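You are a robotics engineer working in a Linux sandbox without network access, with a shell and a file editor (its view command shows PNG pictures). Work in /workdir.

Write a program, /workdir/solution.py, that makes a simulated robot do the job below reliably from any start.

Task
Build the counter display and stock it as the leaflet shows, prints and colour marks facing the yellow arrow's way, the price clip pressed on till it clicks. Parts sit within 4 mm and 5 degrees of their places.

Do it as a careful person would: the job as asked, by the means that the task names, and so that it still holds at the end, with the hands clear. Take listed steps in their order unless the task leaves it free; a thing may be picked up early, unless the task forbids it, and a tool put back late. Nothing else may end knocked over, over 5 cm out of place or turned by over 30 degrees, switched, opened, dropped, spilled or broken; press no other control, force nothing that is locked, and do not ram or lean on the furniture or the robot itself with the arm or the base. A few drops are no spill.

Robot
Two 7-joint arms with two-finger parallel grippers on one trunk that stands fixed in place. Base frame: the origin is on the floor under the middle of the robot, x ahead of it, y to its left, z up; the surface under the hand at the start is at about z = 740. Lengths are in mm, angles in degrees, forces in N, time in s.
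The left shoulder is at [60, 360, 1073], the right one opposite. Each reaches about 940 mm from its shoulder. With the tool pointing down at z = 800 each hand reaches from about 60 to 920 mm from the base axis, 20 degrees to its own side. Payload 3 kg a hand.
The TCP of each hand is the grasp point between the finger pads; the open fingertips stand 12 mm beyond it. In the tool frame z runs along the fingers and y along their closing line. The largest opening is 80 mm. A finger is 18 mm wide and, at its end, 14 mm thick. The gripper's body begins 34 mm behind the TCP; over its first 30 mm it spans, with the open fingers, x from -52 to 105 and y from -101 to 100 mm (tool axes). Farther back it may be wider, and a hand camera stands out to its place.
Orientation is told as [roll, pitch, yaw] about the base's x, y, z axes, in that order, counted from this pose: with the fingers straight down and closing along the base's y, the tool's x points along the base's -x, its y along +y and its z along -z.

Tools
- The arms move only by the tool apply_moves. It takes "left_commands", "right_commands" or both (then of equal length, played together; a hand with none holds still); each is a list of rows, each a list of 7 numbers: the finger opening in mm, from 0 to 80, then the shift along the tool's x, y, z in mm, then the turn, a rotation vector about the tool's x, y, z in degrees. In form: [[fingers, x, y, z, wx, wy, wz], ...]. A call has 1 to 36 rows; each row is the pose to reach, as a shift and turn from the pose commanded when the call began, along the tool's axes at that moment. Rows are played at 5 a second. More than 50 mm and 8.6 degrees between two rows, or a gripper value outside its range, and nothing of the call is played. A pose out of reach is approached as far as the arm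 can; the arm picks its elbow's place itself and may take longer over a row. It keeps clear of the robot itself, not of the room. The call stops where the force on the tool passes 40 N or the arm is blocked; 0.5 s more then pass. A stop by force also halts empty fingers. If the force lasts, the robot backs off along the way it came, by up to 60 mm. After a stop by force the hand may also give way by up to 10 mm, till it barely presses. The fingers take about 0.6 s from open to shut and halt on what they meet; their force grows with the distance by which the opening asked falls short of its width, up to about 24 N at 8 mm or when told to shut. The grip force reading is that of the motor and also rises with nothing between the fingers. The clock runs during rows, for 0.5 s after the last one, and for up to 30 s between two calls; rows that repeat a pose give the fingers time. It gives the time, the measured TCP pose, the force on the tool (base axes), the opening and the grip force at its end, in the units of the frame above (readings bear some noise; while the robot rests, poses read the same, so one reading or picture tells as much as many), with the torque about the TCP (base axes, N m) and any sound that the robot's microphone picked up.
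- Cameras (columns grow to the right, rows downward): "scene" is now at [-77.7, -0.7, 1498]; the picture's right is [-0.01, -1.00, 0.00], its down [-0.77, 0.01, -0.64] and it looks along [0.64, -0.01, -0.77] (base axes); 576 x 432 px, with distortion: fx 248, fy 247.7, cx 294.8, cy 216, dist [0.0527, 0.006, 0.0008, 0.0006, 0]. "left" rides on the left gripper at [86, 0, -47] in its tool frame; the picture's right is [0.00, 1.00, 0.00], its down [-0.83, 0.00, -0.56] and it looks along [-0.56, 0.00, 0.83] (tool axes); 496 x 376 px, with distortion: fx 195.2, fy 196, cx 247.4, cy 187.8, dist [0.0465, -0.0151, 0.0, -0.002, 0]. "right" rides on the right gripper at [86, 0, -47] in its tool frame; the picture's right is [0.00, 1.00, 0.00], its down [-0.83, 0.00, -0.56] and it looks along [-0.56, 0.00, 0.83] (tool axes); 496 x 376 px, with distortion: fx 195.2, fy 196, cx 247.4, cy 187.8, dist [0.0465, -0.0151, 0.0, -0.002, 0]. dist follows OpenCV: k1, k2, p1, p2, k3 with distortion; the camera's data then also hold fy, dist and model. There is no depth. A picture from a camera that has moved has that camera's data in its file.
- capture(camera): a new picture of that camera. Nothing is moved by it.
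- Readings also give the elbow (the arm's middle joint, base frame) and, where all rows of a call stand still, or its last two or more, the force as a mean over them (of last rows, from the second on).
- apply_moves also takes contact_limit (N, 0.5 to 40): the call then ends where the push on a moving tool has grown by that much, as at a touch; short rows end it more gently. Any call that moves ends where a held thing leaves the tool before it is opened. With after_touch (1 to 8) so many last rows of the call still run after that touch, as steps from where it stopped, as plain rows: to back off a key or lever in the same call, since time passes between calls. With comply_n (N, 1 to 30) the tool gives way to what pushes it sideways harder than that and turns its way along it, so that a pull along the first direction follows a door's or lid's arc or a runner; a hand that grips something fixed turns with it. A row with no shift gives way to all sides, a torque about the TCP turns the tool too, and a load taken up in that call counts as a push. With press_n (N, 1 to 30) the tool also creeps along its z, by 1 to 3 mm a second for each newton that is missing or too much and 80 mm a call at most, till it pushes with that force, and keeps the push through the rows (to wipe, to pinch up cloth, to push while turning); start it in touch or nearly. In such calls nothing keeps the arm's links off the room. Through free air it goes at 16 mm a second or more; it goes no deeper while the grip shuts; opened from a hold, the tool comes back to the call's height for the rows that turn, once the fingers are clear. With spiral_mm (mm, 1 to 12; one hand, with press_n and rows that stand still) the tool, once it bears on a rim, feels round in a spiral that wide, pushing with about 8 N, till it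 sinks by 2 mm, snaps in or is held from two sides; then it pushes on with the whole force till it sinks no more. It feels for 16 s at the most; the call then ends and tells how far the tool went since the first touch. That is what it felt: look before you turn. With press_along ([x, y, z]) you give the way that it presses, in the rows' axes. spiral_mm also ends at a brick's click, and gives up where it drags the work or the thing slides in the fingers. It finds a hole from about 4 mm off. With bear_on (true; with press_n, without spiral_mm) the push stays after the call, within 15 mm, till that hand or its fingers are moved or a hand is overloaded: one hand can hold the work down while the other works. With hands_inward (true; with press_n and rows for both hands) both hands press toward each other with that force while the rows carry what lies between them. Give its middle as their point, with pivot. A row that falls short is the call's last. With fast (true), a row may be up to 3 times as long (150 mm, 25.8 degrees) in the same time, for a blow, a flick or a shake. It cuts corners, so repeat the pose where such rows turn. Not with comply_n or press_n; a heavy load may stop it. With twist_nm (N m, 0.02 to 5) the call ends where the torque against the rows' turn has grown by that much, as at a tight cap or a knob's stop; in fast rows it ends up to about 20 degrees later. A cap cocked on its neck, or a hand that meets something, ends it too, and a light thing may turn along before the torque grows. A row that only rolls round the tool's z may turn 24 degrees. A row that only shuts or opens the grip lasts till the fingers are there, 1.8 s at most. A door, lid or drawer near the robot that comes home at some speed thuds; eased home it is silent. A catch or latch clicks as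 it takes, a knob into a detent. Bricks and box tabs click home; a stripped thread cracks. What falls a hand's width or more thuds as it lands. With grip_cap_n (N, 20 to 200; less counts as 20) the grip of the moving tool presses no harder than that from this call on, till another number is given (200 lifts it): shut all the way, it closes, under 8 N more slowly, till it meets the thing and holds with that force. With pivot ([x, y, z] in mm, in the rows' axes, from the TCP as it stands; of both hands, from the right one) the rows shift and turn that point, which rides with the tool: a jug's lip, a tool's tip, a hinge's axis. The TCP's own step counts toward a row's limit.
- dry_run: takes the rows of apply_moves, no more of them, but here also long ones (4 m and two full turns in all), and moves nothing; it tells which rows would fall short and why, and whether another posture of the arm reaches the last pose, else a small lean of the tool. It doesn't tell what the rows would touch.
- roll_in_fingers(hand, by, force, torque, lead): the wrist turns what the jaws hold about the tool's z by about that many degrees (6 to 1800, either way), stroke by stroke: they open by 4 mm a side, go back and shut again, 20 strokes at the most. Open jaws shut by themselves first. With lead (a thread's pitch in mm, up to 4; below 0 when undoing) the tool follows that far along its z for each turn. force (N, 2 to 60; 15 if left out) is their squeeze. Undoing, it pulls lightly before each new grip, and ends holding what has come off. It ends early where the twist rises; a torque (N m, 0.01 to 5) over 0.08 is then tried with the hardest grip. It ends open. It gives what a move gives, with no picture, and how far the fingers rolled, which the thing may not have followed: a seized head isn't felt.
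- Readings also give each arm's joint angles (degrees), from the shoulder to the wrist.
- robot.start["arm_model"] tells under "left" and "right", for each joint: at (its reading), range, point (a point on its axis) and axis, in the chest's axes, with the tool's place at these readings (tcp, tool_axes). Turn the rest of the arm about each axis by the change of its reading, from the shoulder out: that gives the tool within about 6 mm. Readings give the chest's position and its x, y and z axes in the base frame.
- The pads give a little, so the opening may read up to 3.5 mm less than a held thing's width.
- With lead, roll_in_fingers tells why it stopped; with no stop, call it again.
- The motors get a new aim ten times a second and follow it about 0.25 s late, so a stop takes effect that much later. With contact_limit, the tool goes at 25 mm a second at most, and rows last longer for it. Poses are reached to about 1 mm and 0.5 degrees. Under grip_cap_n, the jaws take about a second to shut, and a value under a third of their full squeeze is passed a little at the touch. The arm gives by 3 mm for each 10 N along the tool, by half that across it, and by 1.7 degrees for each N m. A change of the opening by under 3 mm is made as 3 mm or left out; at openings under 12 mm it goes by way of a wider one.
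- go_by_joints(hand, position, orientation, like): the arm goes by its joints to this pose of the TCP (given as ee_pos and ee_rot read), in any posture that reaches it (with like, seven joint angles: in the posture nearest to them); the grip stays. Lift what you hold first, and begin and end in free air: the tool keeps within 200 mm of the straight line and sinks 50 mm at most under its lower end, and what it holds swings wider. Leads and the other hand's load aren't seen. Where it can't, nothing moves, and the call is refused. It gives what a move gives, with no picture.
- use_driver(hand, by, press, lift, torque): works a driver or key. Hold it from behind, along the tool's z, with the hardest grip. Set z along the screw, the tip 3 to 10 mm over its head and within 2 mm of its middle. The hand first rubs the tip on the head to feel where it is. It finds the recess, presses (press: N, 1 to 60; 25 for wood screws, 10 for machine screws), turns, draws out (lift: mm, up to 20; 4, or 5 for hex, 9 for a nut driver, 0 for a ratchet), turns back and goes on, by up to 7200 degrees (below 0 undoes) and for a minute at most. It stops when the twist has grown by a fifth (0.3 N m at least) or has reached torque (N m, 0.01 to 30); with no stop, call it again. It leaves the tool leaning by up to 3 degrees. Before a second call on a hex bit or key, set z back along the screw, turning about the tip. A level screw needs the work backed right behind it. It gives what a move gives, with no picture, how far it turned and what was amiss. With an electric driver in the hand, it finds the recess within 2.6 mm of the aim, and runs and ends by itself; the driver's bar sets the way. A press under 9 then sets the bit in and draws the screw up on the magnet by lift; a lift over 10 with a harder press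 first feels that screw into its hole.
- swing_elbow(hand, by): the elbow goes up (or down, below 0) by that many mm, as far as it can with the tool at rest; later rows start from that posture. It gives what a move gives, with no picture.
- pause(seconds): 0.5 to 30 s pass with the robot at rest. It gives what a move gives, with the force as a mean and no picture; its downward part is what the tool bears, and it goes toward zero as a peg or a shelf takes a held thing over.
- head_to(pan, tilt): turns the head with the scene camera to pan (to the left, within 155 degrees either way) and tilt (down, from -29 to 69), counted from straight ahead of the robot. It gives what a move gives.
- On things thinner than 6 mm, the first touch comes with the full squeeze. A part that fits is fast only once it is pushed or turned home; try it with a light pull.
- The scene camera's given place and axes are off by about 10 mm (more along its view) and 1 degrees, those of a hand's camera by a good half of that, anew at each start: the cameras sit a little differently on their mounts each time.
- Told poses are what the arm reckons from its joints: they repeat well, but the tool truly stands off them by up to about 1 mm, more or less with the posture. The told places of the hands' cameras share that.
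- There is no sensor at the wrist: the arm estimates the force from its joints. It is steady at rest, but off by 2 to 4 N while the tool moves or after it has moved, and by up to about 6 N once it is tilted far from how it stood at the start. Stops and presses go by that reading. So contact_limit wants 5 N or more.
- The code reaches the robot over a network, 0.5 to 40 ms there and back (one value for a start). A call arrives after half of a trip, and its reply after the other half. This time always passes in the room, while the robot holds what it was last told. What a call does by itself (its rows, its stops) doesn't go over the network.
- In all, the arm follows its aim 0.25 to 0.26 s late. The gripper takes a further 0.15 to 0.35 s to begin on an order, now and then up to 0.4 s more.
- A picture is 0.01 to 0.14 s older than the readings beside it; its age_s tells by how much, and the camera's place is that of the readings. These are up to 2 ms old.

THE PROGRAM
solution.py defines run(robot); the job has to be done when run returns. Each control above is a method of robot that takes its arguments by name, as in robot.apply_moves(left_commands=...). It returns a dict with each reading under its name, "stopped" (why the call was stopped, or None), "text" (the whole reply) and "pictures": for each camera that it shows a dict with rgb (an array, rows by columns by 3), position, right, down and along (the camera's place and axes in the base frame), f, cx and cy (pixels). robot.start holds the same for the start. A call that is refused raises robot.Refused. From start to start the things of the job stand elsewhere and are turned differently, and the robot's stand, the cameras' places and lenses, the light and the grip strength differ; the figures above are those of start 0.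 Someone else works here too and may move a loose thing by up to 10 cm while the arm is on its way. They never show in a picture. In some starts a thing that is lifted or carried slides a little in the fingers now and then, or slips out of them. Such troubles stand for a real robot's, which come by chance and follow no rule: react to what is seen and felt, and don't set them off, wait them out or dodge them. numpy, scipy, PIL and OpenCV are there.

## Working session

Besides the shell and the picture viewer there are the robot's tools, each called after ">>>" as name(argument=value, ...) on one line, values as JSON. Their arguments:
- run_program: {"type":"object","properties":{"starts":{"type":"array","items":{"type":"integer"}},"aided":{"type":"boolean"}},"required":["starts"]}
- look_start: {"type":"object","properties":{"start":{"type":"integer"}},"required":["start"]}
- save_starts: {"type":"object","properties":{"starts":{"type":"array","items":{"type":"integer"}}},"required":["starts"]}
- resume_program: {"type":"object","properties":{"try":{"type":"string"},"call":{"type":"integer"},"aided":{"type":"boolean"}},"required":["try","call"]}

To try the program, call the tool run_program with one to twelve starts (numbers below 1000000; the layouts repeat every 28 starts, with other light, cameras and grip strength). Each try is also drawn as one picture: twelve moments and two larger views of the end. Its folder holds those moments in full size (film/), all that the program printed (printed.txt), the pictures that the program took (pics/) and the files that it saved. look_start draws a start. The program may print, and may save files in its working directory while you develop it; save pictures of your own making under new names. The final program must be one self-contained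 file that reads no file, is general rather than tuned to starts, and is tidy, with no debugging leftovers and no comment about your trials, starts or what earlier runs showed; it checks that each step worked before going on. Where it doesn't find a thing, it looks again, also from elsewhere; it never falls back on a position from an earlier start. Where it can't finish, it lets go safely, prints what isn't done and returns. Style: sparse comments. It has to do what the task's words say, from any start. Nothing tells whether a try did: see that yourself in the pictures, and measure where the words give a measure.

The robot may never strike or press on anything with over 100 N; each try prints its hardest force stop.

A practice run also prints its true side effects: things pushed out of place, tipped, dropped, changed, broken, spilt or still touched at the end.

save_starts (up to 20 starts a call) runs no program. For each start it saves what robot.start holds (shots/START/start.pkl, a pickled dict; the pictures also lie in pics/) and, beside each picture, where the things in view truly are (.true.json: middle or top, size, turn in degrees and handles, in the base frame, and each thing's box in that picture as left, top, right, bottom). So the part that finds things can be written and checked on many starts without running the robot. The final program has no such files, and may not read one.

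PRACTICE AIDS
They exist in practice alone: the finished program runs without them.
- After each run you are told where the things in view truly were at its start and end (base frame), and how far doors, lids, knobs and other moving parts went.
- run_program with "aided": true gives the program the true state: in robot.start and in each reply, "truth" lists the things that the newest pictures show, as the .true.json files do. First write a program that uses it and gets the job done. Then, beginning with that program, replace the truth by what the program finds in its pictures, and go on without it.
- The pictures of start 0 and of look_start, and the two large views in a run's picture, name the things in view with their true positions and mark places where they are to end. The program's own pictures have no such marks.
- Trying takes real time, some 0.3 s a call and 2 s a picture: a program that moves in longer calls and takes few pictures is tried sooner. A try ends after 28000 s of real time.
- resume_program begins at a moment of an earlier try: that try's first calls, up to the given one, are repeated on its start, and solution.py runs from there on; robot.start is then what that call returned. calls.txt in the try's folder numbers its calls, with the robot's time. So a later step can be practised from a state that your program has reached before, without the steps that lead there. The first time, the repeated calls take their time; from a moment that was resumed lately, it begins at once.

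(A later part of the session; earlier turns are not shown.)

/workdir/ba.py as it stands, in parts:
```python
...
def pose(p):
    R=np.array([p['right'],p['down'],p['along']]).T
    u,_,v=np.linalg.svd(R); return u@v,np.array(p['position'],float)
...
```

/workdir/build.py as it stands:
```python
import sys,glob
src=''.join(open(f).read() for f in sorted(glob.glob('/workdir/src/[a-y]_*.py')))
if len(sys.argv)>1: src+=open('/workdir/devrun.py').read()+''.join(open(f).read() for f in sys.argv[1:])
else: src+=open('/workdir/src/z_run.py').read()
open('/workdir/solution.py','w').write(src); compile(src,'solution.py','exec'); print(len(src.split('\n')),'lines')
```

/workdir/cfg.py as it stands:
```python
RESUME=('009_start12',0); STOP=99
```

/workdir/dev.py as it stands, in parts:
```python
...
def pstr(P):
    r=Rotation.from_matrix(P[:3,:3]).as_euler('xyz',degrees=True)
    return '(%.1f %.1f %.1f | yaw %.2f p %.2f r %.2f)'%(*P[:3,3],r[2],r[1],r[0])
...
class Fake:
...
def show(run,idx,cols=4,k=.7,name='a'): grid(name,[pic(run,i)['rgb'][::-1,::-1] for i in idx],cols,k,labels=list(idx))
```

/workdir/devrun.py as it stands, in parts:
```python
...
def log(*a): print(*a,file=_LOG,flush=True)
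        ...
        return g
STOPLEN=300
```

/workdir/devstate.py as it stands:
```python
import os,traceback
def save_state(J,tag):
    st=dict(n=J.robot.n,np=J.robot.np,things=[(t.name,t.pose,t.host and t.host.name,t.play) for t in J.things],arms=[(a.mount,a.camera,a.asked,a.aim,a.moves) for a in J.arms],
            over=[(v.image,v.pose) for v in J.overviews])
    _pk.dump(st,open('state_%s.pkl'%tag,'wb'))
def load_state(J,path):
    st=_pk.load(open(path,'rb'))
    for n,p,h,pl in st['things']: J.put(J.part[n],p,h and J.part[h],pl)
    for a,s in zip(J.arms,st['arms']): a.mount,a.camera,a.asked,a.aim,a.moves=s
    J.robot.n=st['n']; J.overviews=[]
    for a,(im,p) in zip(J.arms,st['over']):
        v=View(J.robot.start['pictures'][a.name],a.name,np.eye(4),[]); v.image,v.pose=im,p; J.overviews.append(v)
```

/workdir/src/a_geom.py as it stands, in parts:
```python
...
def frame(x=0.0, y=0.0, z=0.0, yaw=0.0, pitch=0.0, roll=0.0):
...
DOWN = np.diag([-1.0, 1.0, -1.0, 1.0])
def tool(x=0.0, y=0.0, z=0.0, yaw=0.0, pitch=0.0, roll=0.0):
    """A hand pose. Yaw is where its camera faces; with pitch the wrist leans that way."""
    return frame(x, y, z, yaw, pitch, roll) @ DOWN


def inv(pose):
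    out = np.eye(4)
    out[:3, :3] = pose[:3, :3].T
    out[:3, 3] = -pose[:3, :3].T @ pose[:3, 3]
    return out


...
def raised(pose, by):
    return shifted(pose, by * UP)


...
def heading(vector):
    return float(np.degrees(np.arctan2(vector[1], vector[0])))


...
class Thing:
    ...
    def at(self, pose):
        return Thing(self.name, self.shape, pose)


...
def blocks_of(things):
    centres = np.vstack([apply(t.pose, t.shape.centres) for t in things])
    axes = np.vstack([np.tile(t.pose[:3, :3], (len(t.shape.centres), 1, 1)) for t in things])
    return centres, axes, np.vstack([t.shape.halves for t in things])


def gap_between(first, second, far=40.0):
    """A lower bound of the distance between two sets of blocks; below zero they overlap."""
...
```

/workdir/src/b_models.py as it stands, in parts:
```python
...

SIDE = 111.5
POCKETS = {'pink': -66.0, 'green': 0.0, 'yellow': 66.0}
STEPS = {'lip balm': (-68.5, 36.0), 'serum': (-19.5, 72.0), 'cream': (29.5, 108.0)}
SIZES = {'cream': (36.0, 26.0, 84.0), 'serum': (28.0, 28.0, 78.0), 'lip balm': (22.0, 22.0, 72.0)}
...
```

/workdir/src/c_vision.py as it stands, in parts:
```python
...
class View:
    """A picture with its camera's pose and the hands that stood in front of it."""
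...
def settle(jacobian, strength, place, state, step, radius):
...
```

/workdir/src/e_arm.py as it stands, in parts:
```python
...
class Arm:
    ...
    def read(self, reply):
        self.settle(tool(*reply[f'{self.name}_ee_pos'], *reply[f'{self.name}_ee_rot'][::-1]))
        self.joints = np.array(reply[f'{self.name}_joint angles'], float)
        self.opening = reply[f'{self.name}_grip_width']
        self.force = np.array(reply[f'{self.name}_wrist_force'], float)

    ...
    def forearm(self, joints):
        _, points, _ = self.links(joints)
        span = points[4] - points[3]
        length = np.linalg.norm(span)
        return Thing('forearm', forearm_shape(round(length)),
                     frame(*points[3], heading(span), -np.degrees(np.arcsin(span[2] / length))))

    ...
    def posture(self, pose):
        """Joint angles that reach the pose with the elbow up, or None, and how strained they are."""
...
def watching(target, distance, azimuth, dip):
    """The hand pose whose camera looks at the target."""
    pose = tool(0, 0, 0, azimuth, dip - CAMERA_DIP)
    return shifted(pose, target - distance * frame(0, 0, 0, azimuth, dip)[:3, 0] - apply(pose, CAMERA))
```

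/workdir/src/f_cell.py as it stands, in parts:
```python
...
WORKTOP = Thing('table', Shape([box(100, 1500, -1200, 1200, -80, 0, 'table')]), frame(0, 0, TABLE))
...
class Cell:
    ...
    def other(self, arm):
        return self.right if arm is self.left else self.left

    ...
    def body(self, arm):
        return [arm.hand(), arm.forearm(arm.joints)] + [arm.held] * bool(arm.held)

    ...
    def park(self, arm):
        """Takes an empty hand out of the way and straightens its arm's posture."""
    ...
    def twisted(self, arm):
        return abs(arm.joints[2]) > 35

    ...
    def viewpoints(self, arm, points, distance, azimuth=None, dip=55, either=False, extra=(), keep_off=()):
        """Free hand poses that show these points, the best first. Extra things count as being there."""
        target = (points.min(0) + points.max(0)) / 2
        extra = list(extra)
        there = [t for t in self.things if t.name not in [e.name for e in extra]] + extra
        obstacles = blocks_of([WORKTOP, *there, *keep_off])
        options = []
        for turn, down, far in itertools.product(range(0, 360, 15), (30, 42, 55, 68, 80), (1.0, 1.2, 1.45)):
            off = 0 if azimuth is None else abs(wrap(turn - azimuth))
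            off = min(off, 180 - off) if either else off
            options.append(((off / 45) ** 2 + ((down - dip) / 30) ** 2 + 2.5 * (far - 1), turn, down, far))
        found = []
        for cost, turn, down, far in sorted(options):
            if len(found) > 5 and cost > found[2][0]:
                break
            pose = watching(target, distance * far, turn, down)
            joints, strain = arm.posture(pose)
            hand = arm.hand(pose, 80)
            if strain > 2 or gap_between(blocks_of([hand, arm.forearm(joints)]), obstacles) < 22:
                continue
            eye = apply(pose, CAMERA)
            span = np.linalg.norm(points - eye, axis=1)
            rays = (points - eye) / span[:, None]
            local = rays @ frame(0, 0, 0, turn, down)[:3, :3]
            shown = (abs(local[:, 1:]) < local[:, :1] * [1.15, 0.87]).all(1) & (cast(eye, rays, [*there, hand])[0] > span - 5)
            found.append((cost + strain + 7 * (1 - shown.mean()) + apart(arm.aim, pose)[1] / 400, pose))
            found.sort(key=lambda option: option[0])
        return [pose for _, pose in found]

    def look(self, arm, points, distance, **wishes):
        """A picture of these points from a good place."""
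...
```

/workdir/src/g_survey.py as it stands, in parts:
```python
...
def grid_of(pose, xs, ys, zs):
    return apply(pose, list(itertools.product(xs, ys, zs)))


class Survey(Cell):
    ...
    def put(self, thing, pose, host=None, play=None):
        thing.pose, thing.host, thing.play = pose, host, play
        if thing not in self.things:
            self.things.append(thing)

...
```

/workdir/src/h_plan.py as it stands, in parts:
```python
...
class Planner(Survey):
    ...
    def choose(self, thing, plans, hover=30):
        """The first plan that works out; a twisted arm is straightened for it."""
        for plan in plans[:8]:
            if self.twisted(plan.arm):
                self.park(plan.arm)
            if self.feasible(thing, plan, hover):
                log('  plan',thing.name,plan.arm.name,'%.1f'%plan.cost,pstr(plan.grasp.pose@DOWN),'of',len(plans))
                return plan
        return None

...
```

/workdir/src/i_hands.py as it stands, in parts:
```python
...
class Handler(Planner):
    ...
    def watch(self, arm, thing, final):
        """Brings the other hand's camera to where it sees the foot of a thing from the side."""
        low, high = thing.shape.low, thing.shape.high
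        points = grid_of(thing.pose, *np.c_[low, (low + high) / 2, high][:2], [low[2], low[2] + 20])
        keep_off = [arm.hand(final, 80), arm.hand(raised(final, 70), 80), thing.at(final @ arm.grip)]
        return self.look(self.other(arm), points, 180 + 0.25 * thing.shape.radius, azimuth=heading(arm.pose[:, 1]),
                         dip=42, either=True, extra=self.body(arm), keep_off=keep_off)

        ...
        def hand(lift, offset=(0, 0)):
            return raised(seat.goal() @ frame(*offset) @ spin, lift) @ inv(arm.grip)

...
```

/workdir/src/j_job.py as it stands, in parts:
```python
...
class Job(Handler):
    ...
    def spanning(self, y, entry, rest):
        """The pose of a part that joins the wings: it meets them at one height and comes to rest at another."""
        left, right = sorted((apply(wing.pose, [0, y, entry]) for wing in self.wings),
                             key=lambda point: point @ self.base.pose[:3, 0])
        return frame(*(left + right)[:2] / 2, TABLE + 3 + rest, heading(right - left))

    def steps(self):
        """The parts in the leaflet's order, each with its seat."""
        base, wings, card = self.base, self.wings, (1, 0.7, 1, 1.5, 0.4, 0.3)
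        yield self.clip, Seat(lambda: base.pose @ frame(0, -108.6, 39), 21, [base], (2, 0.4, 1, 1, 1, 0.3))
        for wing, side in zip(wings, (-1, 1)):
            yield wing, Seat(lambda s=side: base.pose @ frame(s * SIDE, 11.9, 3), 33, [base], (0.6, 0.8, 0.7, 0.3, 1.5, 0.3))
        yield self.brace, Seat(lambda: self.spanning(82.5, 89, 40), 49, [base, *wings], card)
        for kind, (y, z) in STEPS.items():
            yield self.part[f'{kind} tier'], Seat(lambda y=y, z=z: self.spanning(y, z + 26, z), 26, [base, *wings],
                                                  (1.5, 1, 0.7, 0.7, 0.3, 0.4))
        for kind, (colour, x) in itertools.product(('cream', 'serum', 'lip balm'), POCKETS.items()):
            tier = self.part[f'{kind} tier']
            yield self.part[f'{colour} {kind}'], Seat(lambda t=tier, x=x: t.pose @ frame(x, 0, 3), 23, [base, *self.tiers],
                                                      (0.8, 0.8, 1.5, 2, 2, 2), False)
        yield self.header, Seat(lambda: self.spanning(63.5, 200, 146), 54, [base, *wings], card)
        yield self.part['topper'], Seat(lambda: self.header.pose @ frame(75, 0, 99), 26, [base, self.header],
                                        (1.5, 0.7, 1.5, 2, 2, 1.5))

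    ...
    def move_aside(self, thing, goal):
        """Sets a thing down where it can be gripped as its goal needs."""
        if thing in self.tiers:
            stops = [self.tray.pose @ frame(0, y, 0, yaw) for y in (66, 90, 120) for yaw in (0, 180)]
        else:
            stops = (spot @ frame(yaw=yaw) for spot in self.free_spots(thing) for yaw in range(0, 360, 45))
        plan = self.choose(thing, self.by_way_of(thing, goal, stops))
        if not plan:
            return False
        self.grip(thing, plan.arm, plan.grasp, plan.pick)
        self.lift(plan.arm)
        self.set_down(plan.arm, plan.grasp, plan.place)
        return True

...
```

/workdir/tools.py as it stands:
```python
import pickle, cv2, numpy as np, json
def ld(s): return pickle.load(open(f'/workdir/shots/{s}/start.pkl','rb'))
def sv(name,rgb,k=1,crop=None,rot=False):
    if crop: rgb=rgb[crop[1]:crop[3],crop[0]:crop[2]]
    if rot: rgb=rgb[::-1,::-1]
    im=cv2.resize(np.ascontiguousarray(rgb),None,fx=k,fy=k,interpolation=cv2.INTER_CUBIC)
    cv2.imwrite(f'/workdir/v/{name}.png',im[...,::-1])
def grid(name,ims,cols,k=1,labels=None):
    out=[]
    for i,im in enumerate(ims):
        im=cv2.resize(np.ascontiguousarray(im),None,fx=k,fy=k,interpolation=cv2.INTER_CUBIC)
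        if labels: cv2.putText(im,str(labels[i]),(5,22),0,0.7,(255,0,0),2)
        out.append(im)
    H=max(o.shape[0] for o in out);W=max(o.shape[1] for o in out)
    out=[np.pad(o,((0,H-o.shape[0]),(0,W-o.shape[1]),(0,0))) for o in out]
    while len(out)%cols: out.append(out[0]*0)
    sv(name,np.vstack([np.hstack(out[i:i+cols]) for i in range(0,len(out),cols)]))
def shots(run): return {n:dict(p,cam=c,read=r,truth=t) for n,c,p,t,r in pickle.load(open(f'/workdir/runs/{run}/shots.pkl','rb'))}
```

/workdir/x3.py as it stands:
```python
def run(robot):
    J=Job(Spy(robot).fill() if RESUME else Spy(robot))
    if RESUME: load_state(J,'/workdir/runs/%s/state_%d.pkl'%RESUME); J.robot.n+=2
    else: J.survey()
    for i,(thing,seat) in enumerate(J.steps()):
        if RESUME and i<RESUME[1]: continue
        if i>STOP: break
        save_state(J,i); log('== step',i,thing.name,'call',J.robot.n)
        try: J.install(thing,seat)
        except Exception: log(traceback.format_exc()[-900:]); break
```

```bash
cd /workdir && cat > lg.sh <<'E'
#!/bin/bash
# brief log: no plain moves
f=$(ls -d runs/$1*)/log.txt
grep -v -E "^#[0-9]+ (dry every|capture)" $f | awk '!/^#/ || /stopped|heard|short|swing|go_by/' | cut -c1-${2:-190}
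E
chmod +x lg.sh; ./lg.sh 016 330
```

```text
== step 0 clip call 49
  plan header left 6.3 (-60.0 0.0 92.0 | 0.0 15.0 0.0) of 75
  recheck header 0.64 300 share 0.37 [ 0.1  0.2  0.  -0.3 -0.  -0.1]
  plan clip left 1.2 (0.0 0.0 -2.0 | 0.0 0.0 0.0) of 12
  recheck clip 0.82 138 share 0.48 [-0.3  0.5  0.4 -0.  -0.  -0. ]
  sight clip [ 1.2 -0.5 -0.9 -0.4  0.1  0.1] [0.3 0.1 0.3 0.4 0.2 0.1] clip 0.70/105 base 0.48/1275 [array([-0.2,  0. , -1.7,  0.3, -0. , -0.1])]
#78 apply l t100 n13 [419.0, 38.4, 778.8] [-91.0, 0.2, -0.4] w 10.1 F [0.1, -0.7, -0.3] {'contact_limit': 8} stopped in row 12 (left hand): the force on the tool changed by as much as was asked; the commanded pose now lies on the row's line, as far along as the tool got
  lowered clip left 2.4 [ 0.6  0.4  2.4 -0.   0.2 -0. ]
#82 apply l t104 n2 [419.5, 38.5, 777.2] [-91.1, 0.0, 0.0] w 10.1 F [-2.6, 1.8, 19.5]   heard: snap
== step 1 near wing call 86
  plan near wing left 0.9 (0.0 63.5 187.0 | 90.0 0.0 0.0) of 25
  recheck near wing 0.46 250 share 0.36 [ 0.6 -0.4 -0.   0.   0.2  0.3]
  sight near wing [ 0.2 -0.4  0.1 -0.1 -0.  -0.5] [0.3 0.1 0.2 0.1 0.2 0.1] near wing 0.53/513 base 0.49/1171 [array([-1.2, -0.4, -1.9,  0.1, -0. , -0. ])]
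#103 apply l t132 n15 [604.5, 147.3, 930.4] [-1.5, 0.1, -0.2] w 3.7 F [-0.8, 0.1, 0.6] {'contact_limit': 8} stopped in row 15 (left hand): the force on the tool changed by as much as was asked; the commanded pose now lies on the row's line, as far along as the tool got
  lowered near wing left 1.1 [ 0.4 -0.9  1.2 -0.1 -0.1  0.1]
== step 2 far wing call 107
#110 dry left hand would fall short: row 4, 5, 6 (row 4: the arm would meet the other arm; short by 46.0 mm and 1.0 degrees; no clear posture reaches the last 
#111 dry left hand would fall short: row 5, 6, 7 (row 5: the arm would meet the other arm; short by 80.0 mm and 2.0 degrees; no clear posture reaches the last 
#112 dry left hand would fall short: row 5, 6 (row 5: the arm would meet the other arm; short by 143.0 mm and 0.0 degrees; no clear posture reaches the last po
#113 dry left hand would fall short: row 6, 7 (row 6: the arm would meet the other arm; short by 143.0 mm and 0.0 degrees; no clear posture reaches the last po
#114 dry left hand would fall short: row 4, 5, 6 (row 4: the arm would meet the other arm; short by 88.0 mm and 2.0 degrees; no clear posture reaches the last 
#115 dry left hand would fall short: row 5, 6, 7 (row 5: the arm would meet the other arm; short by 99.0 mm and 2.0 degrees; no clear posture reaches the last 
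#116 dry left hand would fall short: row 7, 8 (row 7: joint 4 at its end (1 is at the shoulder); short by 151.0 mm and 0.0 degrees; no clear posture reaches th
#117 dry left hand would fall short: row 8, 9 (row 8: joint 4 at its end (1 is at the shoulder); short by 151.0 mm and 0.0 degrees; no clear posture reaches th
#118 dry left hand would fall short: row 6, 7, 8 (row 6: the arm would meet the other arm; short by 48.0 mm and 1.0 degrees; no clear posture reaches the last 
#119 dry left hand would fall short: row 7, 8, 9 (row 7: the arm would meet the other arm; short by 76.0 mm and 1.0 degrees; no clear posture reaches the last 
#120 dry left hand would fall short: row 5, 6, 7 (row 5: the arm is stretched; short by 59.0 mm and 1.0 degrees; no clear posture reaches the last pose from he
#121 dry left hand would fall short: row 5, 6, 7 (row 5: the arm is stretched; short by 81.0 mm and 2.0 degrees; no clear posture reaches the last pose from he
#122 dry left hand would fall short: row 5, 6 (row 5: the arm would meet the other arm; short by 169.0 mm and 0.0 degrees; no clear posture reaches the last po
#123 dry left hand would fall short: row 5, 6, 7 (row 5: the arm would meet the other arm; short by 67.0 mm and 1.0 degrees; no clear posture reaches the last 
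#124 dry left hand would fall short: row 5, 6, 7 (row 5: the arm is stretched; short by 5.0 mm and 0.0 degrees; no clear posture reaches the last pose from her
#125 dry left hand would fall short: row 5, 6, 7 (row 5: the arm is stretched; short by 24.0 mm and 0.0 degrees; no clear posture reaches the last pose from he
  plan far wing left 0.5 (0.0 63.5 187.0 | 90.0 0.0 0.0) of 166
  recheck far wing 0.50 280 share 0.20 [-0.5  0.1 -0.   0.   0.3  0.2]
  sight far wing [-2.  -0.4  1.  -0.5  1.2 -0.6] [0.9 0.1 0.4 0.1 0.6 0.1] far wing 0.56/297 []
  set down far wing left 0.2
#143 dry left hand would fall short: row 5, 6 (row 5: the arm would meet the other arm; short by 178.0 mm and 0.0 degrees; no clear posture reaches the last po
#144 dry left hand would fall short: row 5, 6, 7 (row 5: the arm would meet the other arm; short by 61.0 mm and 0.0 degrees; no clear posture reaches the last 
#145 dry left hand would fall short: row 5, 6 (row 5: the arm would meet the other arm; short by 146.0 mm and 0.0 degrees; no clear posture reaches the last po
#146 dry left hand would fall short: row 6, 7 (row 6: the arm would meet the other arm; short by 146.0 mm and 0.0 degrees; no clear posture reaches the last po
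#147 dry left hand would fall short: row 4, 5, 6 (row 4: the arm would meet the other arm; short by 82.0 mm and 0.0 degrees; no clear posture reaches the last 
#148 dry left hand would fall short: row 5, 6, 7 (row 5: the arm would meet the other arm; short by 95.0 mm and 0.0 degrees; no clear posture reaches the last 
#149 dry left hand would fall short: row 5, 6 (row 5: the arm would meet the other arm; short by 170.0 mm and 0.0 degrees; no clear posture reaches the last po
#150 dry left hand would fall short: row 6, 7 (row 6: the arm would meet the other arm; short by 170.0 mm and 0.0 degrees; no clear posture reaches the last po
#151 dry left hand would fall short: row 3, 5, 6, 7 (row 3: the arm is stretched; short by 64.0 mm and 0.0 degrees; no clear posture reaches the last pose from
#152 dry left hand would fall short: row 3, 4, 5, 6, 7 (row 3: the arm is stretched; short by 96.0 mm and 0.0 degrees; no clear posture reaches the last pose f
#153 dry left hand would fall short: row 4, 5, 6 (row 4: the arm would meet the other arm; short by 96.0 mm and 0.0 degrees; no clear posture reaches the last 
#154 dry left hand would fall short: row 5, 6, 7 (row 5: the arm would meet the other arm; short by 120.0 mm and 0.0 degrees; no clear posture reaches the last
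#155 dry left hand would fall short: row 6, 7 (row 6: the arm would meet the other arm; short by 137.0 mm and 0.0 degrees; no clear posture reaches the last po
#156 dry left hand would fall short: row 5, 6, 7 (row 5: the arm is stretched; short by 25.0 mm and 0.0 degrees; no clear posture reaches the last pose from he
#157 dry left hand would fall short: row 4, 5, 6 (row 4: the arm would meet the other arm; short by 76.0 mm and 0.0 degrees; no clear posture reaches the last 
#158 dry left hand would fall short: row 5, 6, 7 (row 5: the arm would meet the other arm; short by 92.0 mm and 0.0 degrees; no clear posture reaches the last 
  plan far wing left 0.5 (0.0 63.5 187.0 | 90.0 0.0 0.0) of 166
  recheck far wing 0.35 286 share 0.12 [ 0.  -0.3  0.   0.   0.  -0.4]
  sight far wing [-1.9 -0.4  0.9 -0.5  1.2 -0.5] [0.8 0.1 0.4 0.1 0.5 0.1] far wing 0.58/309 []
#172 apply l t178 n8 [673.3, 601.1, 927.5] [-0.5, -0.9, -0.4] w 3.7 F [-0.3, 0.5, -0.8] {'contact_limit': 6} stopped in row 8 (left hand): the force on the tool changed by as much as was asked; the commanded pose now lies on the row's line, as far along as the tool got
  set down far wing left -0.4
#176 dry left hand would fall short: row 5, 6 (row 5: the arm would meet the other arm; short by 176.0 mm and 0.0 degrees; no clear posture reaches the last po
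#177 dry left hand would fall short: row 5, 6, 7 (row 5: the arm would meet the other arm; short by 57.0 mm and 0.0 degrees; no clear posture reaches the last 
#178 dry left hand would fall short: row 5, 6 (row 5: the arm would meet the other arm; short by 142.0 mm and 0.0 degrees; no clear posture reaches the last po
#179 dry left hand would fall short: row 6, 7 (row 6: the arm would meet the other arm; short by 142.0 mm and 0.0 degrees; no clear posture reaches the last po
#180 dry left hand would fall short: row 4, 5, 6 (row 4: the arm would meet the other arm; short by 80.0 mm and 0.0 degrees; no clear posture reaches the last 
#181 dry left hand would fall short: row 5, 6, 7 (row 5: the arm would meet the other arm; short by 95.0 mm and 0.0 degrees; no clear posture reaches the last 
#182 dry left hand would fall short: row 5, 6 (row 5: the arm would meet the other arm; short by 168.0 mm and 0.0 degrees; no clear posture reaches the last po
#183 dry left hand would fall short: row 6, 7 (row 6: the arm would meet the other arm; short by 168.0 mm and 0.0 degrees; no clear posture reaches the last po
#184 dry left hand would fall short: row 3, 5, 6, 7 (row 3: the arm is stretched; short by 67.0 mm and 0.0 degrees; no clear posture reaches the last pose from
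#185 dry left hand would fall short: row 3, 4, 5, 6, 7 (row 3: the arm is stretched; short by 96.0 mm and 0.0 degrees; no clear posture reaches the last pose f
#186 dry left hand would fall short: row 4, 5, 6 (row 4: the arm would meet the other arm; short by 96.0 mm and 0.0 degrees; no clear posture reaches the last 
#187 dry left hand would fall short: row 5, 6, 7 (row 5: the arm would meet the other arm; short by 113.0 mm and 0.0 degrees; no clear posture reaches the last
#188 dry left hand would fall short: row 5, 6, 7 (row 5: the arm is stretched; short by 6.0 mm and 0.0 degrees; no clear posture reaches the last pose from her
#189 dry left hand would fall short: row 5, 6, 7 (row 5: the arm is stretched; short by 27.0 mm and 0.0 degrees; no clear posture reaches the last pose from he
#190 dry left hand would fall short: row 4, 5, 6 (row 4: the arm would meet the other arm; short by 74.0 mm and 0.0 degrees; no clear posture reaches the last 
#191 dry left hand would fall short: row 5, 6, 7 (row 5: the arm would meet the other arm; short by 92.0 mm and 0.0 degrees; no clear posture reaches the last 
  plan far wing left 0.5 (0.0 63.5 187.0 | 90.0 0.0 0.0) of 166
  recheck far wing 0.35 290 share 0.10 [ 0.1 -0.2  0.   0.   0.  -0.5]
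  sight far wing [ 0.4 -0.5  0.3 -0.5 -0.1 -0.6] [1.  0.1 0.4 0.1 0.6 0.1] far wing 0.59/291 []
  set down far wing left -0.5
Traceback (most recent call last):
  File "solution.py", line 1829, in run
    try: J.install(thing,seat)
         ~~~~~~~~~^^^^^^^^^^^^
  File "solution.py", line 1777, in install
    raise Trouble(f'there is no way to take the {thing.name}')
<run_path>.Trouble: there is no way to take the far wing
```

```bash
cd /workdir && python - <<'E'
p='src/h_plan.py'; s=open(p).read()
s=s.replace("""            if self.twisted(plan.arm):
                self.park(plan.arm)
""","""            self.park(self.other(plan.arm))
            if self.twisted(plan.arm):
                self.park(plan.arm)
""")
open(p,'w').write(s)
p='src/j_job.py'; s=open(p).read()
s=s.replace("TABLE + 3 + rest","TABLE + FLOOR + rest").replace("frame(s * SIDE, 11.9, 3), 33","frame(s * SIDE, 11.9, FLOOR), 32")
s=s.replace("""        if thing in self.tiers:
            stops""","""        if thing.host is self.rack:
            return False
        if thing in self.tiers:
            stops""")
open(p,'w').write(s)
p='src/b_models.py'; s=open(p).read()
s=s.replace("SIDE = 111.5\n","SIDE = 111.5\nFLOOR = 4.0\n")
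open(p,'w').write(s)
p='devrun.py'; s=open(p).read()
s=s.replace("STOPLEN=300","STOPLEN=60")
open(p,'w').write(s)
E
cat > lg.sh <<'E'
#!/bin/bash
f=$(ls -d runs/$1*)/log.txt
grep -v -E "^#[0-9]+ (dry every|capture)" $f | awk '/dry.*short/{n++; next} {if(n){print "  (" n " short dry runs)"; n=0}} !/^#/ || /stopped|heard|short|swing|go_by/' | sed -E "s/\{'contact_limit': ([0-9]+)\} stopped in (row [0-9]+).*/cl\1 STOP \2/; s/array//g; s/  +/ /g" | cut -c1-${2:-190}
E
echo "RESUME=('016_start12',2); STOP=99" > cfg.py; python build.py cfg.py devstate.py x3.py; tail -3 runs/016_start12/calls.txt; head -3 runs/016_start12/calls.txt
```

```text
1835 lines
206 199.8 s apply_moves
207 201.2 s apply_moves
208 202.3 s apply_moves
1 1.4 s apply_moves
2 2.5 s apply_moves
3 2.5 s dry_run
```

>>> resume_program(try="016_start12", call=107)

```text
start 12: the program ran to its end; ended at 198 s after 42 calls; force stops 0; side effects: cd brace is still touched; picture: runs/017_start12/film.png
truly, at the start (base frame, mm): display base middle [527.0, 39.0, 758.0], turned -91.0 degrees; stepped wing middle [499.0, 410.0, 849.0], turned -101.0 degrees; stepped wing middle [493.0, 376.0, 849.0], turned -101.0 degrees; back brace middle [480.0, 307.0, 777.0], turned -11.0 degrees; header card middle [486.0, 341.0, 799.0], turned -11.0 degrees; round topper middle [391.0, 267.0, 785.0], turned -11.0 degrees; lip balm tier middle [562.0, -260.0, 762.0], turned -90.0 degrees; lip balm carton middle [368.0, -260.0, 785.0], turned -90.0 degrees; lip balm carton middle [368.0, -148.0, 785.0], turned -90.0 degrees; lip balm carton middle [345.0, -434.0, 776.0], turned 162.0 degrees; serum tier middle [628.0, -260.0, 762.0], turned -90.0 degrees; serum bottle middle [368.0, -316.0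, 788.0], turned -90.0 degrees; serum bottle middle [426.0, -293.0, 788.0], turned -90.0 degrees; serum bottle middle [415.0, -433.0, 779.0], turned -116.0 degrees; cream tier middle [496.0, -260.0, 762.0], turned -90.0 degrees; cream carton middle [476.0, -464.0, 753.0], turned -6.0 degrees
truly, at the end (base frame, mm): display base middle [528.0, 37.0, 758.0], turned -91.0 degrees; stepped wing middle [538.0, -74.0, 844.0], turned -91.0 degrees; stepped wing middle [542.0, 148.0, 844.0], turned -91.0 degrees; back brace middle [621.0, 33.0, 872.0], turned -91.0 degrees; header card middle [388.0, 359.0, 799.0], turned -11.0 degrees; round topper middle [391.0, 267.0, 785.0], turned -11.0 degrees; lip balm tier middle [562.0, -260.0, 762.0], turned -90.0 degrees; lip balm carton middle [368.0, -260.0, 785.0], turned -90.0 degrees; lip balm carton middle [368.0, -148.0, 785.0], turned -90.0 degrees; lip balm carton middle [345.0, -434.0, 776.0], turned 162.0 degrees; serum tier middle [628.0, -260.0, 762.0], turned -90.0 degrees; serum bottle middle [368.0, -316.0, 788.0], turned -90.0 degrees; serum bottle middle [426.0, -293.0, 788.0], turned -90.0 degrees; serum bottle middle [415.0, -433.0, 779.0], turned -116.0 degrees; cream tier middle [496.0, -260.0, 762.0], turned -90.0 degrees; cream carton middle [476.0, -464.0, 753.0], turned -6.0 degrees
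```

```bash
cd /workdir && ./lg.sh 017
```

```text
== step 2 far wing call 109
 plan far wing left 0.4 (0.0 63.5 187.0 | 90.0 0.0 0.0) of 20
 recheck far wing 0.51 282 share 0.20 [-0.9 0.6 -0. 0. 0.3 0.1]
 sight far wing [ 1.3 -0.3 0.2 -0.1 -0.1 -0.3] [0.3 0.1 0.2 0.1 0.2 0.1] far wing 0.55/507 base 0.39/717 [([-0.9, -1.3, -1.2, 0.1, -0. , 0. ])]
 lowered far wing left -0.3 [-0.4 1. -0.6 0.2 0.1 -0.1]
== step 3 brace call 134
 plan brace left 4.2 (55.0 0.0 48.0 | 0.0 0.0 0.0) of 4
 recheck brace 0.48 215 share 0.57 [-1.5 0. 0. 0.3 -0. -0.1]
 self.insert(plan.arm, plan.grasp, seat, inv(goal) @ plan.place)
 ~~~~~~~~~~~^^^^^^^^^^^^^^^^^^^^^^^^^^^^^^^^^^^^^^^^^^^^^^^^^^^^
 File "solution.py", line 1666, in insert
 views = [self.watch(arm, thing, hand(0))] if seat.watched else []
 ~~~~~~~~~~^^^^^^^^^^^^^^^^^^^^^
 File "solution.py", line 1632, in watch
 return self.look(self.other(arm), points, 180 + 0.25 * thing.shape.radius, azimuth=heading(arm.pose[:, 1]),
 ~~~~~~~~~^^^^^^^^^^^^^^^^^^^^^^^^^^^^^^^^^^^^^^^^^^^^^^^^^^^^^^^^^^^^^^^^^^^^^^^^^^^^^^^^^^^^^^^^^^^
 dip=42, either=True, extra=self.body(arm), keep_off=keep_off)
 ^^^^^^^^^^^^^^^^^^^^^^^^^^^^^^^^^^^^^^^^^^^^^^^^^^^^^^^^^^^^^
 File "solution.py", line 1130, in look
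 raise Trouble(f'the {arm.name} hand finds no place to look from')
<run_path>.Trouble: the right hand finds no place to look from
```

```bash
cd /workdir && python - <<'E'
p='devstate.py'; s=open(p).read()
s=s.replace("            over=[","            last={k:v for k,v in J.robot.last.items() if k not in('pictures','truth')},model=J.robot.start['arm_model'],held=[(a.held and a.held.name,a.grip,getattr(a,'width',0)) for a in J.arms],\n            over=[")
open(p,'w').write(s)
p='x3.py'; s=open(p).read()
s=s.replace("except Exception: log(traceback.format_exc()[-900:]); break","except Exception as e: log('FAIL',repr(e),' < '.join('%s:%d'%(f.name,f.lineno) for f in traceback.extract_tb(e.__traceback__)[::-1])); save_state(J,99); break")
open(p,'w').write(s)
open('dev.py','a').write('''
def offline(run,tag,last=None):
    run=glob.glob(f'/workdir/runs/{run}*')[0]
    st=pickle.load(open(f'{run}/state_{tag}.pkl','rb')); s0=ld(0)
    start={**s0,**st.get('last',{}),**(last or {})}
    J=Job(Fake(start))
    for n,p,h,pl in st['things']: J.put(J.part[n],p,h and J.part[h],pl)
    for a,s in zip(J.arms,st['arms']): a.mount,a.camera,a.asked,a.aim,a.moves=s
    for a,(n,g,w) in zip(J.arms,st.get('held',[])): a.held,a.grip,a.width=n and J.part[n],g,w
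    J.overviews=[]
    for a,(im,p) in zip(J.arms,st['over']):
        v=View(s0['pictures'][a.name],a.name,np.eye(4),[]); v.image,v.pose=im,p; J.overviews.append(v)
    return J
''')
E
tail -12 runs/017_start12/log.txt | head -3 | cut -c1-150; grep "^#" runs/017_start12/log.txt | tail -4; echo "RESUME=('017_start12',3); STOP=99" > cfg.py; python build.py cfg.py devstate.py x3.py
cat > t10.py <<'E'
from dev import *
J=offline('017',3)
L,R=J.arms
import re
th=J.brace; seat=[s for t,s in J.steps() if t is th][0]
g=tool(55,0,48,0,0); L.held=th; L.grip=inv(g); final=seat.goal()@g
L.aim=raised(final,61); L.settle(L.aim); L.joints=L.posture(L.aim)[0]; L.opening=4
R.aim=tool(470,-440,1130); R.settle(R.aim); R.joints=R.posture(R.aim)[0]
low, high = th.shape.low, th.shape.high
points = grid_of(th.pose, *np.c_[low, (low + high) / 2, high][:2], [low[2], low[2] + 20])
keep_off = [L.hand(final, 80), L.hand(raised(final, 70), 80), th.at(final @ L.grip)]
vs=J.viewpoints(R,points,210,azimuth=heading(L.pose[:,1]),dip=42,either=True,extra=J.body(L),keep_off=keep_off)
print(pstr(L.pose@DOWN))
for v in vs: print(pstr(v@DOWN))
E
python t10.py
```

```text
  File "solution.py", line 1666, in insert
    views = [self.watch(arm, thing, hand(0))] if seat.watched else []
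             ~~~~~~~~~~^^^^^^^^^^^^^^^^^^^^^
#146 apply l t191 n2 [531.9, 296.7, 796.7] [-10.7, 0.1, 0.1] w 3.5 F [-0.8, -0.5, 0.5]  
#147 apply l t192 n4 [532.5, 297.2, 810.6] [-10.7, 0.1, 0.1] w 3.5 F [-0.2, -0.5, -1.0] {'contact_limit': 20} 
#148 dry every row is in reach
#149 apply l t198 n25 [620.7, -20.0, 891.9] [-91.0, 0.3, 0.2] w 3.5 F [0.2, 0.2, -0.2]  
1836 lines
(621.1 -20.4 893.0 | yaw -90.98 p 0.00 r 0.00)
```

```bash
cd /workdir && cat >> t10.py <<'E'
target=(points.min(0)+points.max(0))/2
ob=blocks_of([WORKTOP,*J.things,*J.body(L),*keep_off])
for d in(210,260,310,380,450):
  for dip in(30,42,55):
    row=[]
    for az in range(-60,181,20):
        p=watching(target,d,az,dip); j,s=R.posture(p)
        row.append('    --  ' if j is None else '%4.1f/%3d'%(min(s,99),gap_between(blocks_of([R.hand(p,80),R.forearm(j)]),ob)))
    print(d,dip,*row)
E
python t10.py
```

```text
(621.1 -20.4 893.0 | yaw -90.98 p 0.00 r 0.00)
210 30  1.6/-174  0.8/-147  0.3/-161  0.2/-120  0.1/-97  0.1/-71  0.1/-57  0.1/-53  0.1/-54  0.1/-57  0.1/-67     --       --  
210 42  1.1/-133  0.2/-139  0.0/-119  0.0/-140  0.0/-121  0.0/-119  0.0/-91  0.0/-84  0.0/-84  0.0/-96  0.0/-93  0.0/-83  0.1/-73
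210 55  0.4/-106  0.0/-99  0.0/-100  0.0/-104  0.0/-109  0.0/-102  0.0/-97  0.0/-90  0.0/-89  0.0/-89  0.0/-89  0.0/-86  0.0/-84
260 30  1.6/-169  1.0/-145  0.3/-152  0.2/-96  0.2/-79  0.1/-30  0.2/-37  0.1/-30  0.1/-31  0.1/-34  0.1/-29     --       --  
260 42  1.2/-114  0.3/-128  0.1/-131  0.0/-140  0.0/-125  0.0/-84  0.0/-72  0.0/-69  0.0/-69  0.0/-72  0.0/-66  0.1/-49     --  
260 55  0.5/-102  0.1/-97  0.0/-97  0.0/-106  0.0/-113  0.0/-106  0.0/-86  0.0/-84  0.0/-70  0.0/-65  0.0/-65  0.0/-65  0.0/-55
310 30  1.7/-165  1.1/-142  0.4/-142  0.2/-87  0.2/-44  0.3/ 10  0.2/ -1  0.1/ 12  0.1/ 11  0.1/  0     --       --       --  
310 42  1.4/-97  0.3/-117  0.1/-123  0.0/-125  0.0/-93  0.0/-48  0.0/-39  0.0/-34  0.0/-35  0.0/-36  0.0/-29     --       --  
310 55  0.7/-90  0.1/-95  0.0/-104  0.0/-114  0.0/-116  0.0/-82  0.0/-65  0.0/-65  0.0/-65  0.0/-65  0.0/-59  0.0/-41  0.1/-31
380 30  2.1/-169  1.3/-143  0.5/-127  0.2/-76  0.4/  4  0.6/ 40  0.3/ 40  0.1/ 40  0.1/ 40  0.1/ 38     --       --       --  
380 42  1.5/-95  0.4/-105  0.1/-115  0.0/-105  0.1/-49  0.1/  1  0.0/  3  0.0/ 17  0.0/ 15  0.0/  3     --       --       --  
380 55  0.9/-73  0.1/-76  0.0/-90  0.0/-83  0.0/-77  0.0/-44  0.0/-34  0.0/-26  0.0/-27  0.0/-34  0.0/-24     --       --  
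450 30     --    1.4/-148  0.6/-112  0.2/-42  0.8/ 40  1.2/ 40  0.4/ 40  0.1/ 40  0.1/ 40  0.1/ 40     --       --       --  
450 42     --    0.6/-101  0.1/-104  0.0/-78  0.1/ -4  0.1/ 40  0.1/ 40  0.0/ 40  0.0/ 40  0.0/ 40     --       --       --  
450 55  1.2/-49  0.2/-66  0.0/-69  0.0/-70  0.0/-38  0.0/ -5  0.0/ 20  0.0/ 20  0.0/ 20  0.0/ 20     --       --       --  
```

```bash
cd /workdir && python - <<'E'
p='src/f_cell.py'; s=open(p).read()
s=s.replace("(30, 42, 55, 68, 80), (1.0, 1.2, 1.45))","(20, 30, 42, 55, 68, 80), (1.0, 1.2, 1.45, 1.75, 2.1))")
open(p,'w').write(s)
p='src/i_hands.py'; s=open(p).read()
s=s.replace("""        return self.look(self.other(arm), points, 180 + 0.25 * thing.shape.radius, azimuth=heading(arm.pose[:, 1]),
                         dip=42, either=True, extra=self.body(arm), keep_off=keep_off)
""","""        try:
            return [self.look(self.other(arm), points, 180 + 0.25 * thing.shape.radius, azimuth=heading(arm.pose[:, 1]),
                              dip=36, either=True, extra=self.body(arm), keep_off=keep_off)]
        except Trouble:
            log('  no watcher')
            return []
""").replace("views = [self.watch(arm, thing, hand(0))] if seat.watched else []","views = self.watch(arm, thing, hand(0)) if seat.watched else []")
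open(p,'w').write(s)
E
python build.py cfg.py devstate.py x3.py
```

```text
1840 lines
```

>>> resume_program(try="017_start12", call=134)

```text
start 12: the program ran to its end; ended at 465 s after 193 calls; force stops 0; side effects: cd pack20 is still touched; picture: runs/018_start12/film.png
truly, at the start (base frame, mm): display base middle [527.0, 39.0, 758.0], turned -91.0 degrees; stepped wing middle [499.0, 410.0, 849.0], turned -101.0 degrees; stepped wing middle [493.0, 376.0, 849.0], turned -101.0 degrees; back brace middle [480.0, 307.0, 777.0], turned -11.0 degrees; header card middle [486.0, 341.0, 799.0], turned -11.0 degrees; round topper middle [391.0, 267.0, 785.0], turned -11.0 degrees; lip balm tier middle [562.0, -260.0, 762.0], turned -90.0 degrees; lip balm carton middle [368.0, -260.0, 785.0], turned -90.0 degrees; lip balm carton middle [368.0, -148.0, 785.0], turned -90.0 degrees; lip balm carton middle [345.0, -434.0, 776.0], turned 162.0 degrees; serum tier middle [628.0, -260.0, 762.0], turned -90.0 degrees; serum bottle middle [368.0, -316.0, 788.0], turned -90.0 degrees; serum bottle middle [426.0, -293.0, 788.0], turned -90.0 degrees; serum bottle middle [415.0, -433.0, 779.0], turned -116.0 degrees; cream tier middle [496.0, -260.0, 762.0], turned -90.0 degrees; cream carton middle [476.0, -464.0, 753.0], turned -6.0 degrees
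truly, at the end (base frame, mm): display base middle [527.0, 38.0, 758.0], turned -91.0 degrees; stepped wing middle [538.0, -74.0, 844.0], turned -91.0 degrees; stepped wing middle [540.0, 149.0, 844.0], turned -91.0 degrees; back brace middle [622.0, 35.0, 812.0], turned -91.0 degrees; header card middle [388.0, 359.0, 799.0], turned -10.0 degrees; round topper middle [391.0, 267.0, 785.0], turned -11.0 degrees; lip balm tier middle [470.0, 39.0, 793.0], turned -90.0 degrees; lip balm carton middle [368.0, -260.0, 785.0], turned -90.0 degrees; lip balm carton middle [368.0, -148.0, 785.0], turned -90.0 degrees; lip balm carton middle [345.0, -434.0, 776.0], turned 162.0 degrees; serum tier middle [519.0, 37.0, 829.0], turned -91.0 degrees; serum bottle middle [368.0, -316.0, 788.0], turned -90.0 degrees; serum bottle middle [426.0, -293.0, 788.0], turned -90.0 degrees; serum bottle middle [415.0, -433.0, 779.0], turned -116.0 degrees; cream tier middle [568.0, 36.0, 865.0], turned -91.0 degrees; cream carton middle [568.0, 101.0, 929.0], turned -91.0 degrees
```

```bash
cd /workdir && ./lg.sh 018 230
```

```text
== step 3 brace call 136
 plan brace left 4.2 (55.0 0.0 48.0 | 0.0 0.0 0.0) of 4
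 recheck brace 0.48 215 share 0.53 [-2.4 0.4 0. 0.4 -0. -0. ]
 sight brace [-1.4 -0.5 -0.4 0.1 -0.1 -0.2] [0.5 0. 0.4 0.1 0.2 0. ] brace 0.51/397 base 0.45/854 near wing 0.48/181 far wing 0.49/416 [([ 0.4, -0.1, 0.4, -0.1, 0.1, -0. ])]
 lowered brace left 0.2 [ 0.5 0.3 0.1 0. -0.1 0.3]
== step 4 lip balm tier call 161
 plan lip balm tier right 1.5 (0.0 0.0 23.5 | 180.0 0.0 0.0) of 15
 recheck lip balm tier 0.56 516 share -0.13 [-1.1 -0.8 0. 0. 0. -0.2]
 sight lip balm tier [-0.5 0.2 0.6 -1.6 -0.3 -0. ] [0. 0. 0. 0.2 0. 0. ] lip balm tier 0.67/722 base 0.32/549 near wing 0.42/259 far wing 0.39/182 [([-0.3, 0.8, 0.9, -0. , -0. , 0. ])]
 lowered lip balm tier left -0.4 [-0.3 0.1 -0.4 -0.1 0.2 -0.1]
== step 5 serum tier call 188
 plan serum tier right 4.7 (-40.0 0.0 23.5 | 180.0 15.0 0.0) of 6
 recheck serum tier 0.72 528 share 0.30 [-0.8 -0.8 0. 0. 0. -0.1]
 sight serum tier [-2. -0. 1.2 -1.1 -1.3 -0.1] [0.1 0.1 0.1 0.3 0.1 0.1] serum tier 0.46/509 []
#205 apply r t278 n8 [615.7, -221.0, 773.7] [90.1, 16.0, -0.9] w 43.0 F [-0.1, -0.4, 0.7] cl6 STOP row 8
 set down serum tier left -0.7
 plan serum tier right 0.5 (0.0 0.0 23.5 | 180.0 0.0 0.0) of 26
 recheck serum tier 0.55 514 share 0.29 [2.2 0.1 0. 0. 0. 0.5]
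 sight serum tier [-1.2 0.5 2.4 -0.1 -0.1 -0.1] [0. 0. 0.1 0.3 0.1 0. ] serum tier 0.56/754 base 0.29/526 near wing 0.38/234 far wing 0.39/149 [([-0.4, -1. , 2.5, -0.2, -0. , 0.2])]
 lowered serum tier left -1.5 [-0. 0.6 -1.5 0. 0.1 -0.2]
== step 6 cream tier call 230
 plan cream tier right 21.7 (-33.0 0.0 24.0 | -90.0 -8.0 0.0) of 36
 recheck cream tier 0.73 579 share 0.38 [ 0.4 -0.9 0. 0. 0. -0.1]
 sight cream tier [-0.3 -0.1 -0.3 -0.1 -0.8 -0.2] [0.1 0.1 0.1 0.1 0.1 0.1] cream tier 0.50/524 []
#247 apply r t339 n8 [586.1, -226.5, 773.4] [179.9, -7.2, 0.0] w 27.6 F [1.5, 0.7, 1.2] cl6 STOP row 7
 set down cream tier left 0.6
 plan cream tier right 0.8 (0.0 0.0 23.5 | 180.0 0.0 0.0) of 46
 recheck cream tier 0.68 580 share 0.25 [-0.9 0.9 0. 0. 0. -0.1]
 sight cream tier [ 0.2 0.3 2.3 -1.5 -0.1 0.1] [0. 0. 0.1 0.2 0. 0. ] cream tier 0.62/885 base 0.25/244 near wing 0.54/113 far wing 0.30/21 [([-0.1, -2.1, -1. , 0.2, 0.1, -0. ])]
 lowered cream tier left -1.9 [-0.1 0.4 -1.9 -0.1 0.1 -0. ]
== step 7 pink cream call 271
 plan pink cream right 4.9 (-0.0 3.9 77.6 | -90.0 -40.0 -0.0) of 23
 recheck pink cream 0.78 100 share 0.93 [ 0.5 0. -0.6 0. 0.1 -0. ]
 sight pink cream [ 0.1 0.1 -0.2 -0. -1.1 0.2] [0.8 0.2 0.5 0.4 0.9 0.4] pink cream 0.76/114 []
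#289 apply r t410 n8 [533.3, -522.9, 818.8] [135.2, -38.9, -0.2] w 35.4 F [0.6, -0.1, 0.8] cl6 STOP row 7
 set down pink cream left 1.0
 plan pink cream right 0.7 (0.0 0.0 73.0 | 180.0 0.0 0.0) of 65
 recheck pink cream 0.69 108 share 0.87 [-0.7 1.5 0. 0. 0. 0.5]
 sight pink cream [ 0.2 0.5 -0.1 0.5 -0.9 0.1] [0.4 0.1 0.3 0.2 0.3 0.4] pink cream 0.30/146 base 0.32/61 cream tier 0.73/311 lip balm tier 0.79/218 serum tier 0.82/246 []
#306 apply r t436 n12 [571.6, 102.7, 931.5] [88.8, 0.7, 0.6] w 25.5 F [1.0, -0.2, 3.0] cl8 STOP row 11
 lowered pink cream left 6.0 [-0.4 0.7 6. -0. -0.1 -0. ]
 sight pink cream [-0.1 0.1 0.1 0.1 0.1 0.2] [0.4 0.1 0.3 0.2 0.3 0.4] pink cream 0.33/145 base 0.30/61 cream tier 0.76/297 lip balm tier 0.79/201 serum tier 0.80/230 []
#310 apply r t442 n15 [570.4, 102.0, 931.2] [88.8, 0.0, 0.5] w 25.5 F [0.2, 0.4, 1.8] cl8 STOP row 13
 lowered pink cream left 6.1 [-0.6 0.6 6.1 0.2 0.4 -0.2]
 sight pink cream [ 0. -0. 0. -0. 0. -0.1] [0.4 0.1 0.3 0.2 0.3 0.4] pink cream 0.34/146 base 0.32/62 cream tier 0.75/300 lip balm tier 0.80/211 serum tier 0.80/228 []
#314 apply r t447 n15 [571.4, 102.4, 931.1] [88.8, 0.0, 0.5] w 25.5 F [1.2, 0.0, 0.3] cl8 STOP row 14
 lowered pink cream left 5.7 [-0.8 1.9 5.7 0.2 0.2 -0.1]
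 sight pink cream [ 0.1 -0. -0.1 -0.1 -0.1 0.1] [0.4 0.1 0.3 0.2 0.2 0.4] pink cream 0.35/144 base 0.33/61 cream tier 0.74/297 lip balm tier 0.81/211 serum tier 0.80/231 []
#318 apply r t452 n15 [568.1, 102.7, 931.1] [89.3, 0.0, 0.5] w 25.5 F [0.6, -0.8, 0.3] cl8 STOP row 13
 lowered pink cream left 5.8 [-1.1 -1. 5.8 0.2 0.2 0.2]
 sight pink cream [ 0.1 0.1 -0.1 0. 0. 0.2] [0.4 0.1 0.3 0.2 0.2 0.4] pink cream 0.34/143 base 0.30/59 cream tier 0.75/312 lip balm tier 0.80/217 serum tier 0.80/229 []
#322 apply r t458 n15 [568.9, 101.9, 931.1] [89.3, 0.0, 0.5] w 25.5 F [1.0, 0.1, 0.0] cl8 STOP row 14
 lowered pink cream left 5.7 [ 0.4 0.7 5.7 0.1 0.1 -0.1]
 sight pink cream [ 0.2 -0.1 -0.1 0. -0.1 -0.1] [0.4 0.1 0.3 0.2 0.2 0.4] pink cream 0.34/143 base 0.33/59 cream tier 0.75/316 lip balm tier 0.80/204 serum tier 0.82/224 []
#326 apply r t463 n15 [569.2, 104.5, 931.1] [89.3, 0.0, 1.0] w 25.5 F [-0.2, -0.3, 0.7] cl8 STOP row 14
 lowered pink cream left 6.0 [-2.5 0.6 6. -0.1 0.2 -0.1]
FAIL Trouble('the pink cream does not go in') insert:1681 < install:1781 < run:1838
```

```bash
cd /workdir && grep -n "capture\|sight\|== step" runs/018_start12/log.txt | cut -c1-60 | sed -n '1,32p' | awk '{printf "%s | ",$0}'; grep "^#1[67][0-9] apply" runs/018_start12/log.txt | cut -c1-130 | sed -n '5,12p'; python - <<'E'
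from dev import *
show('018_start12',[1,2,4,5,13,14],3,1.0,'a')
E
```

```text
1:== step 3 brace call 136 | 11:#145 capture left -> p000 | 21:#154 capture right -> p001 | 22:#155 capture left -> p002 | 23:  sight brace [-1.4 -0.5 -0.4  0.1 -0.1 -0.2] [0.5 0.  0. | 31:== step 4 lip balm tier call 161 | 41:#170 capture right -> p003 | 53:#181 capture left -> p004 | 54:#182 capture right -> p005 | 55:  sight lip balm tier [-0.5  0.2  0.6 -1.6 -0.3 -0. ] [0. | 63:== step 5 serum tier call 188 | 72:#196 capture right -> p006 | 80:#203 capture right -> p007 | 81:  sight serum tier [-2.  -0.   1.2 -1.1 -1.3 -0.1] [0.1 0 | 93:#213 capture right -> p008 | 104:#223 capture left -> p009 | 105:#224 capture right -> p010 | 106:  sight serum tier [-1.2  0.5  2.4 -0.1 -0.1 -0.1] [0.   | 114:== step 6 cream tier call 230 | 123:#238 capture right -> p011 | 131:#245 capture right -> p012 | 132:  sight cream tier [-0.3 -0.1 -0.3 -0.1 -0.8 -0.2] [0.1  | 144:#255 capture right -> p013 | 154:#264 capture left -> p014 | 155:#265 capture right -> p015 | 156:  sight cream tier [ 0.2  0.3  2.3 -1.5 -0.1  0.1] [0.   | 164:== step 7 pink cream call 271 | 173:#279 capture right -> p016 | 182:#287 capture right -> p017 | 183:  sight pink cream [ 0.1  0.1 -0.2 -0.  -1.1  0.2] [0.8  | 195:#297 capture right -> p018 | 203:#304 capture right -> p019 | #167 apply r t221 n2 [470.1, -439.9, 1130.4] [0.2, 0.0, -0.3] w 52.0 F [1.0, -0.7, 0.0]  
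#169 apply r t225 n14 [562.5, -259.6, 822.0] [90.0, -0.1, -0.2] w 52.0 F [2.0, -0.8, -1.6]  
#171 apply r t226 n1 [561.6, -259.8, 800.1] [89.9, -0.1, -0.1] w 52.0 F [0.6, -0.4, -0.1]  
#172 apply r t229 n15 [561.4, -258.5, 772.8] [89.9, -0.1, -0.1] w 52.0 F [1.6, -1.1, -0.1] {'contact_limit': 8} 
#173 apply r t231 n2 [561.3, -258.6, 772.8] [89.9, -0.1, -0.1] w 43.9 F [1.4, -1.0, -0.2]  
#174 apply r t232 n4 [561.3, -258.5, 786.1] [89.9, -0.1, -0.1] w 43.9 F [1.0, 0.1, -1.9] {'contact_limit': 20} 
#176 apply r t237 n20 [471.7, 38.7, 841.1] [89.1, -0.1, -0.1] w 43.9 F [-0.1, -0.5, -0.1]  
#177 apply l t239 n2 [469.8, 439.8, 1130.0] [0.2, -0.1, -0.1] w 80.0 F [0.2, -0.6, -1.3]  
```

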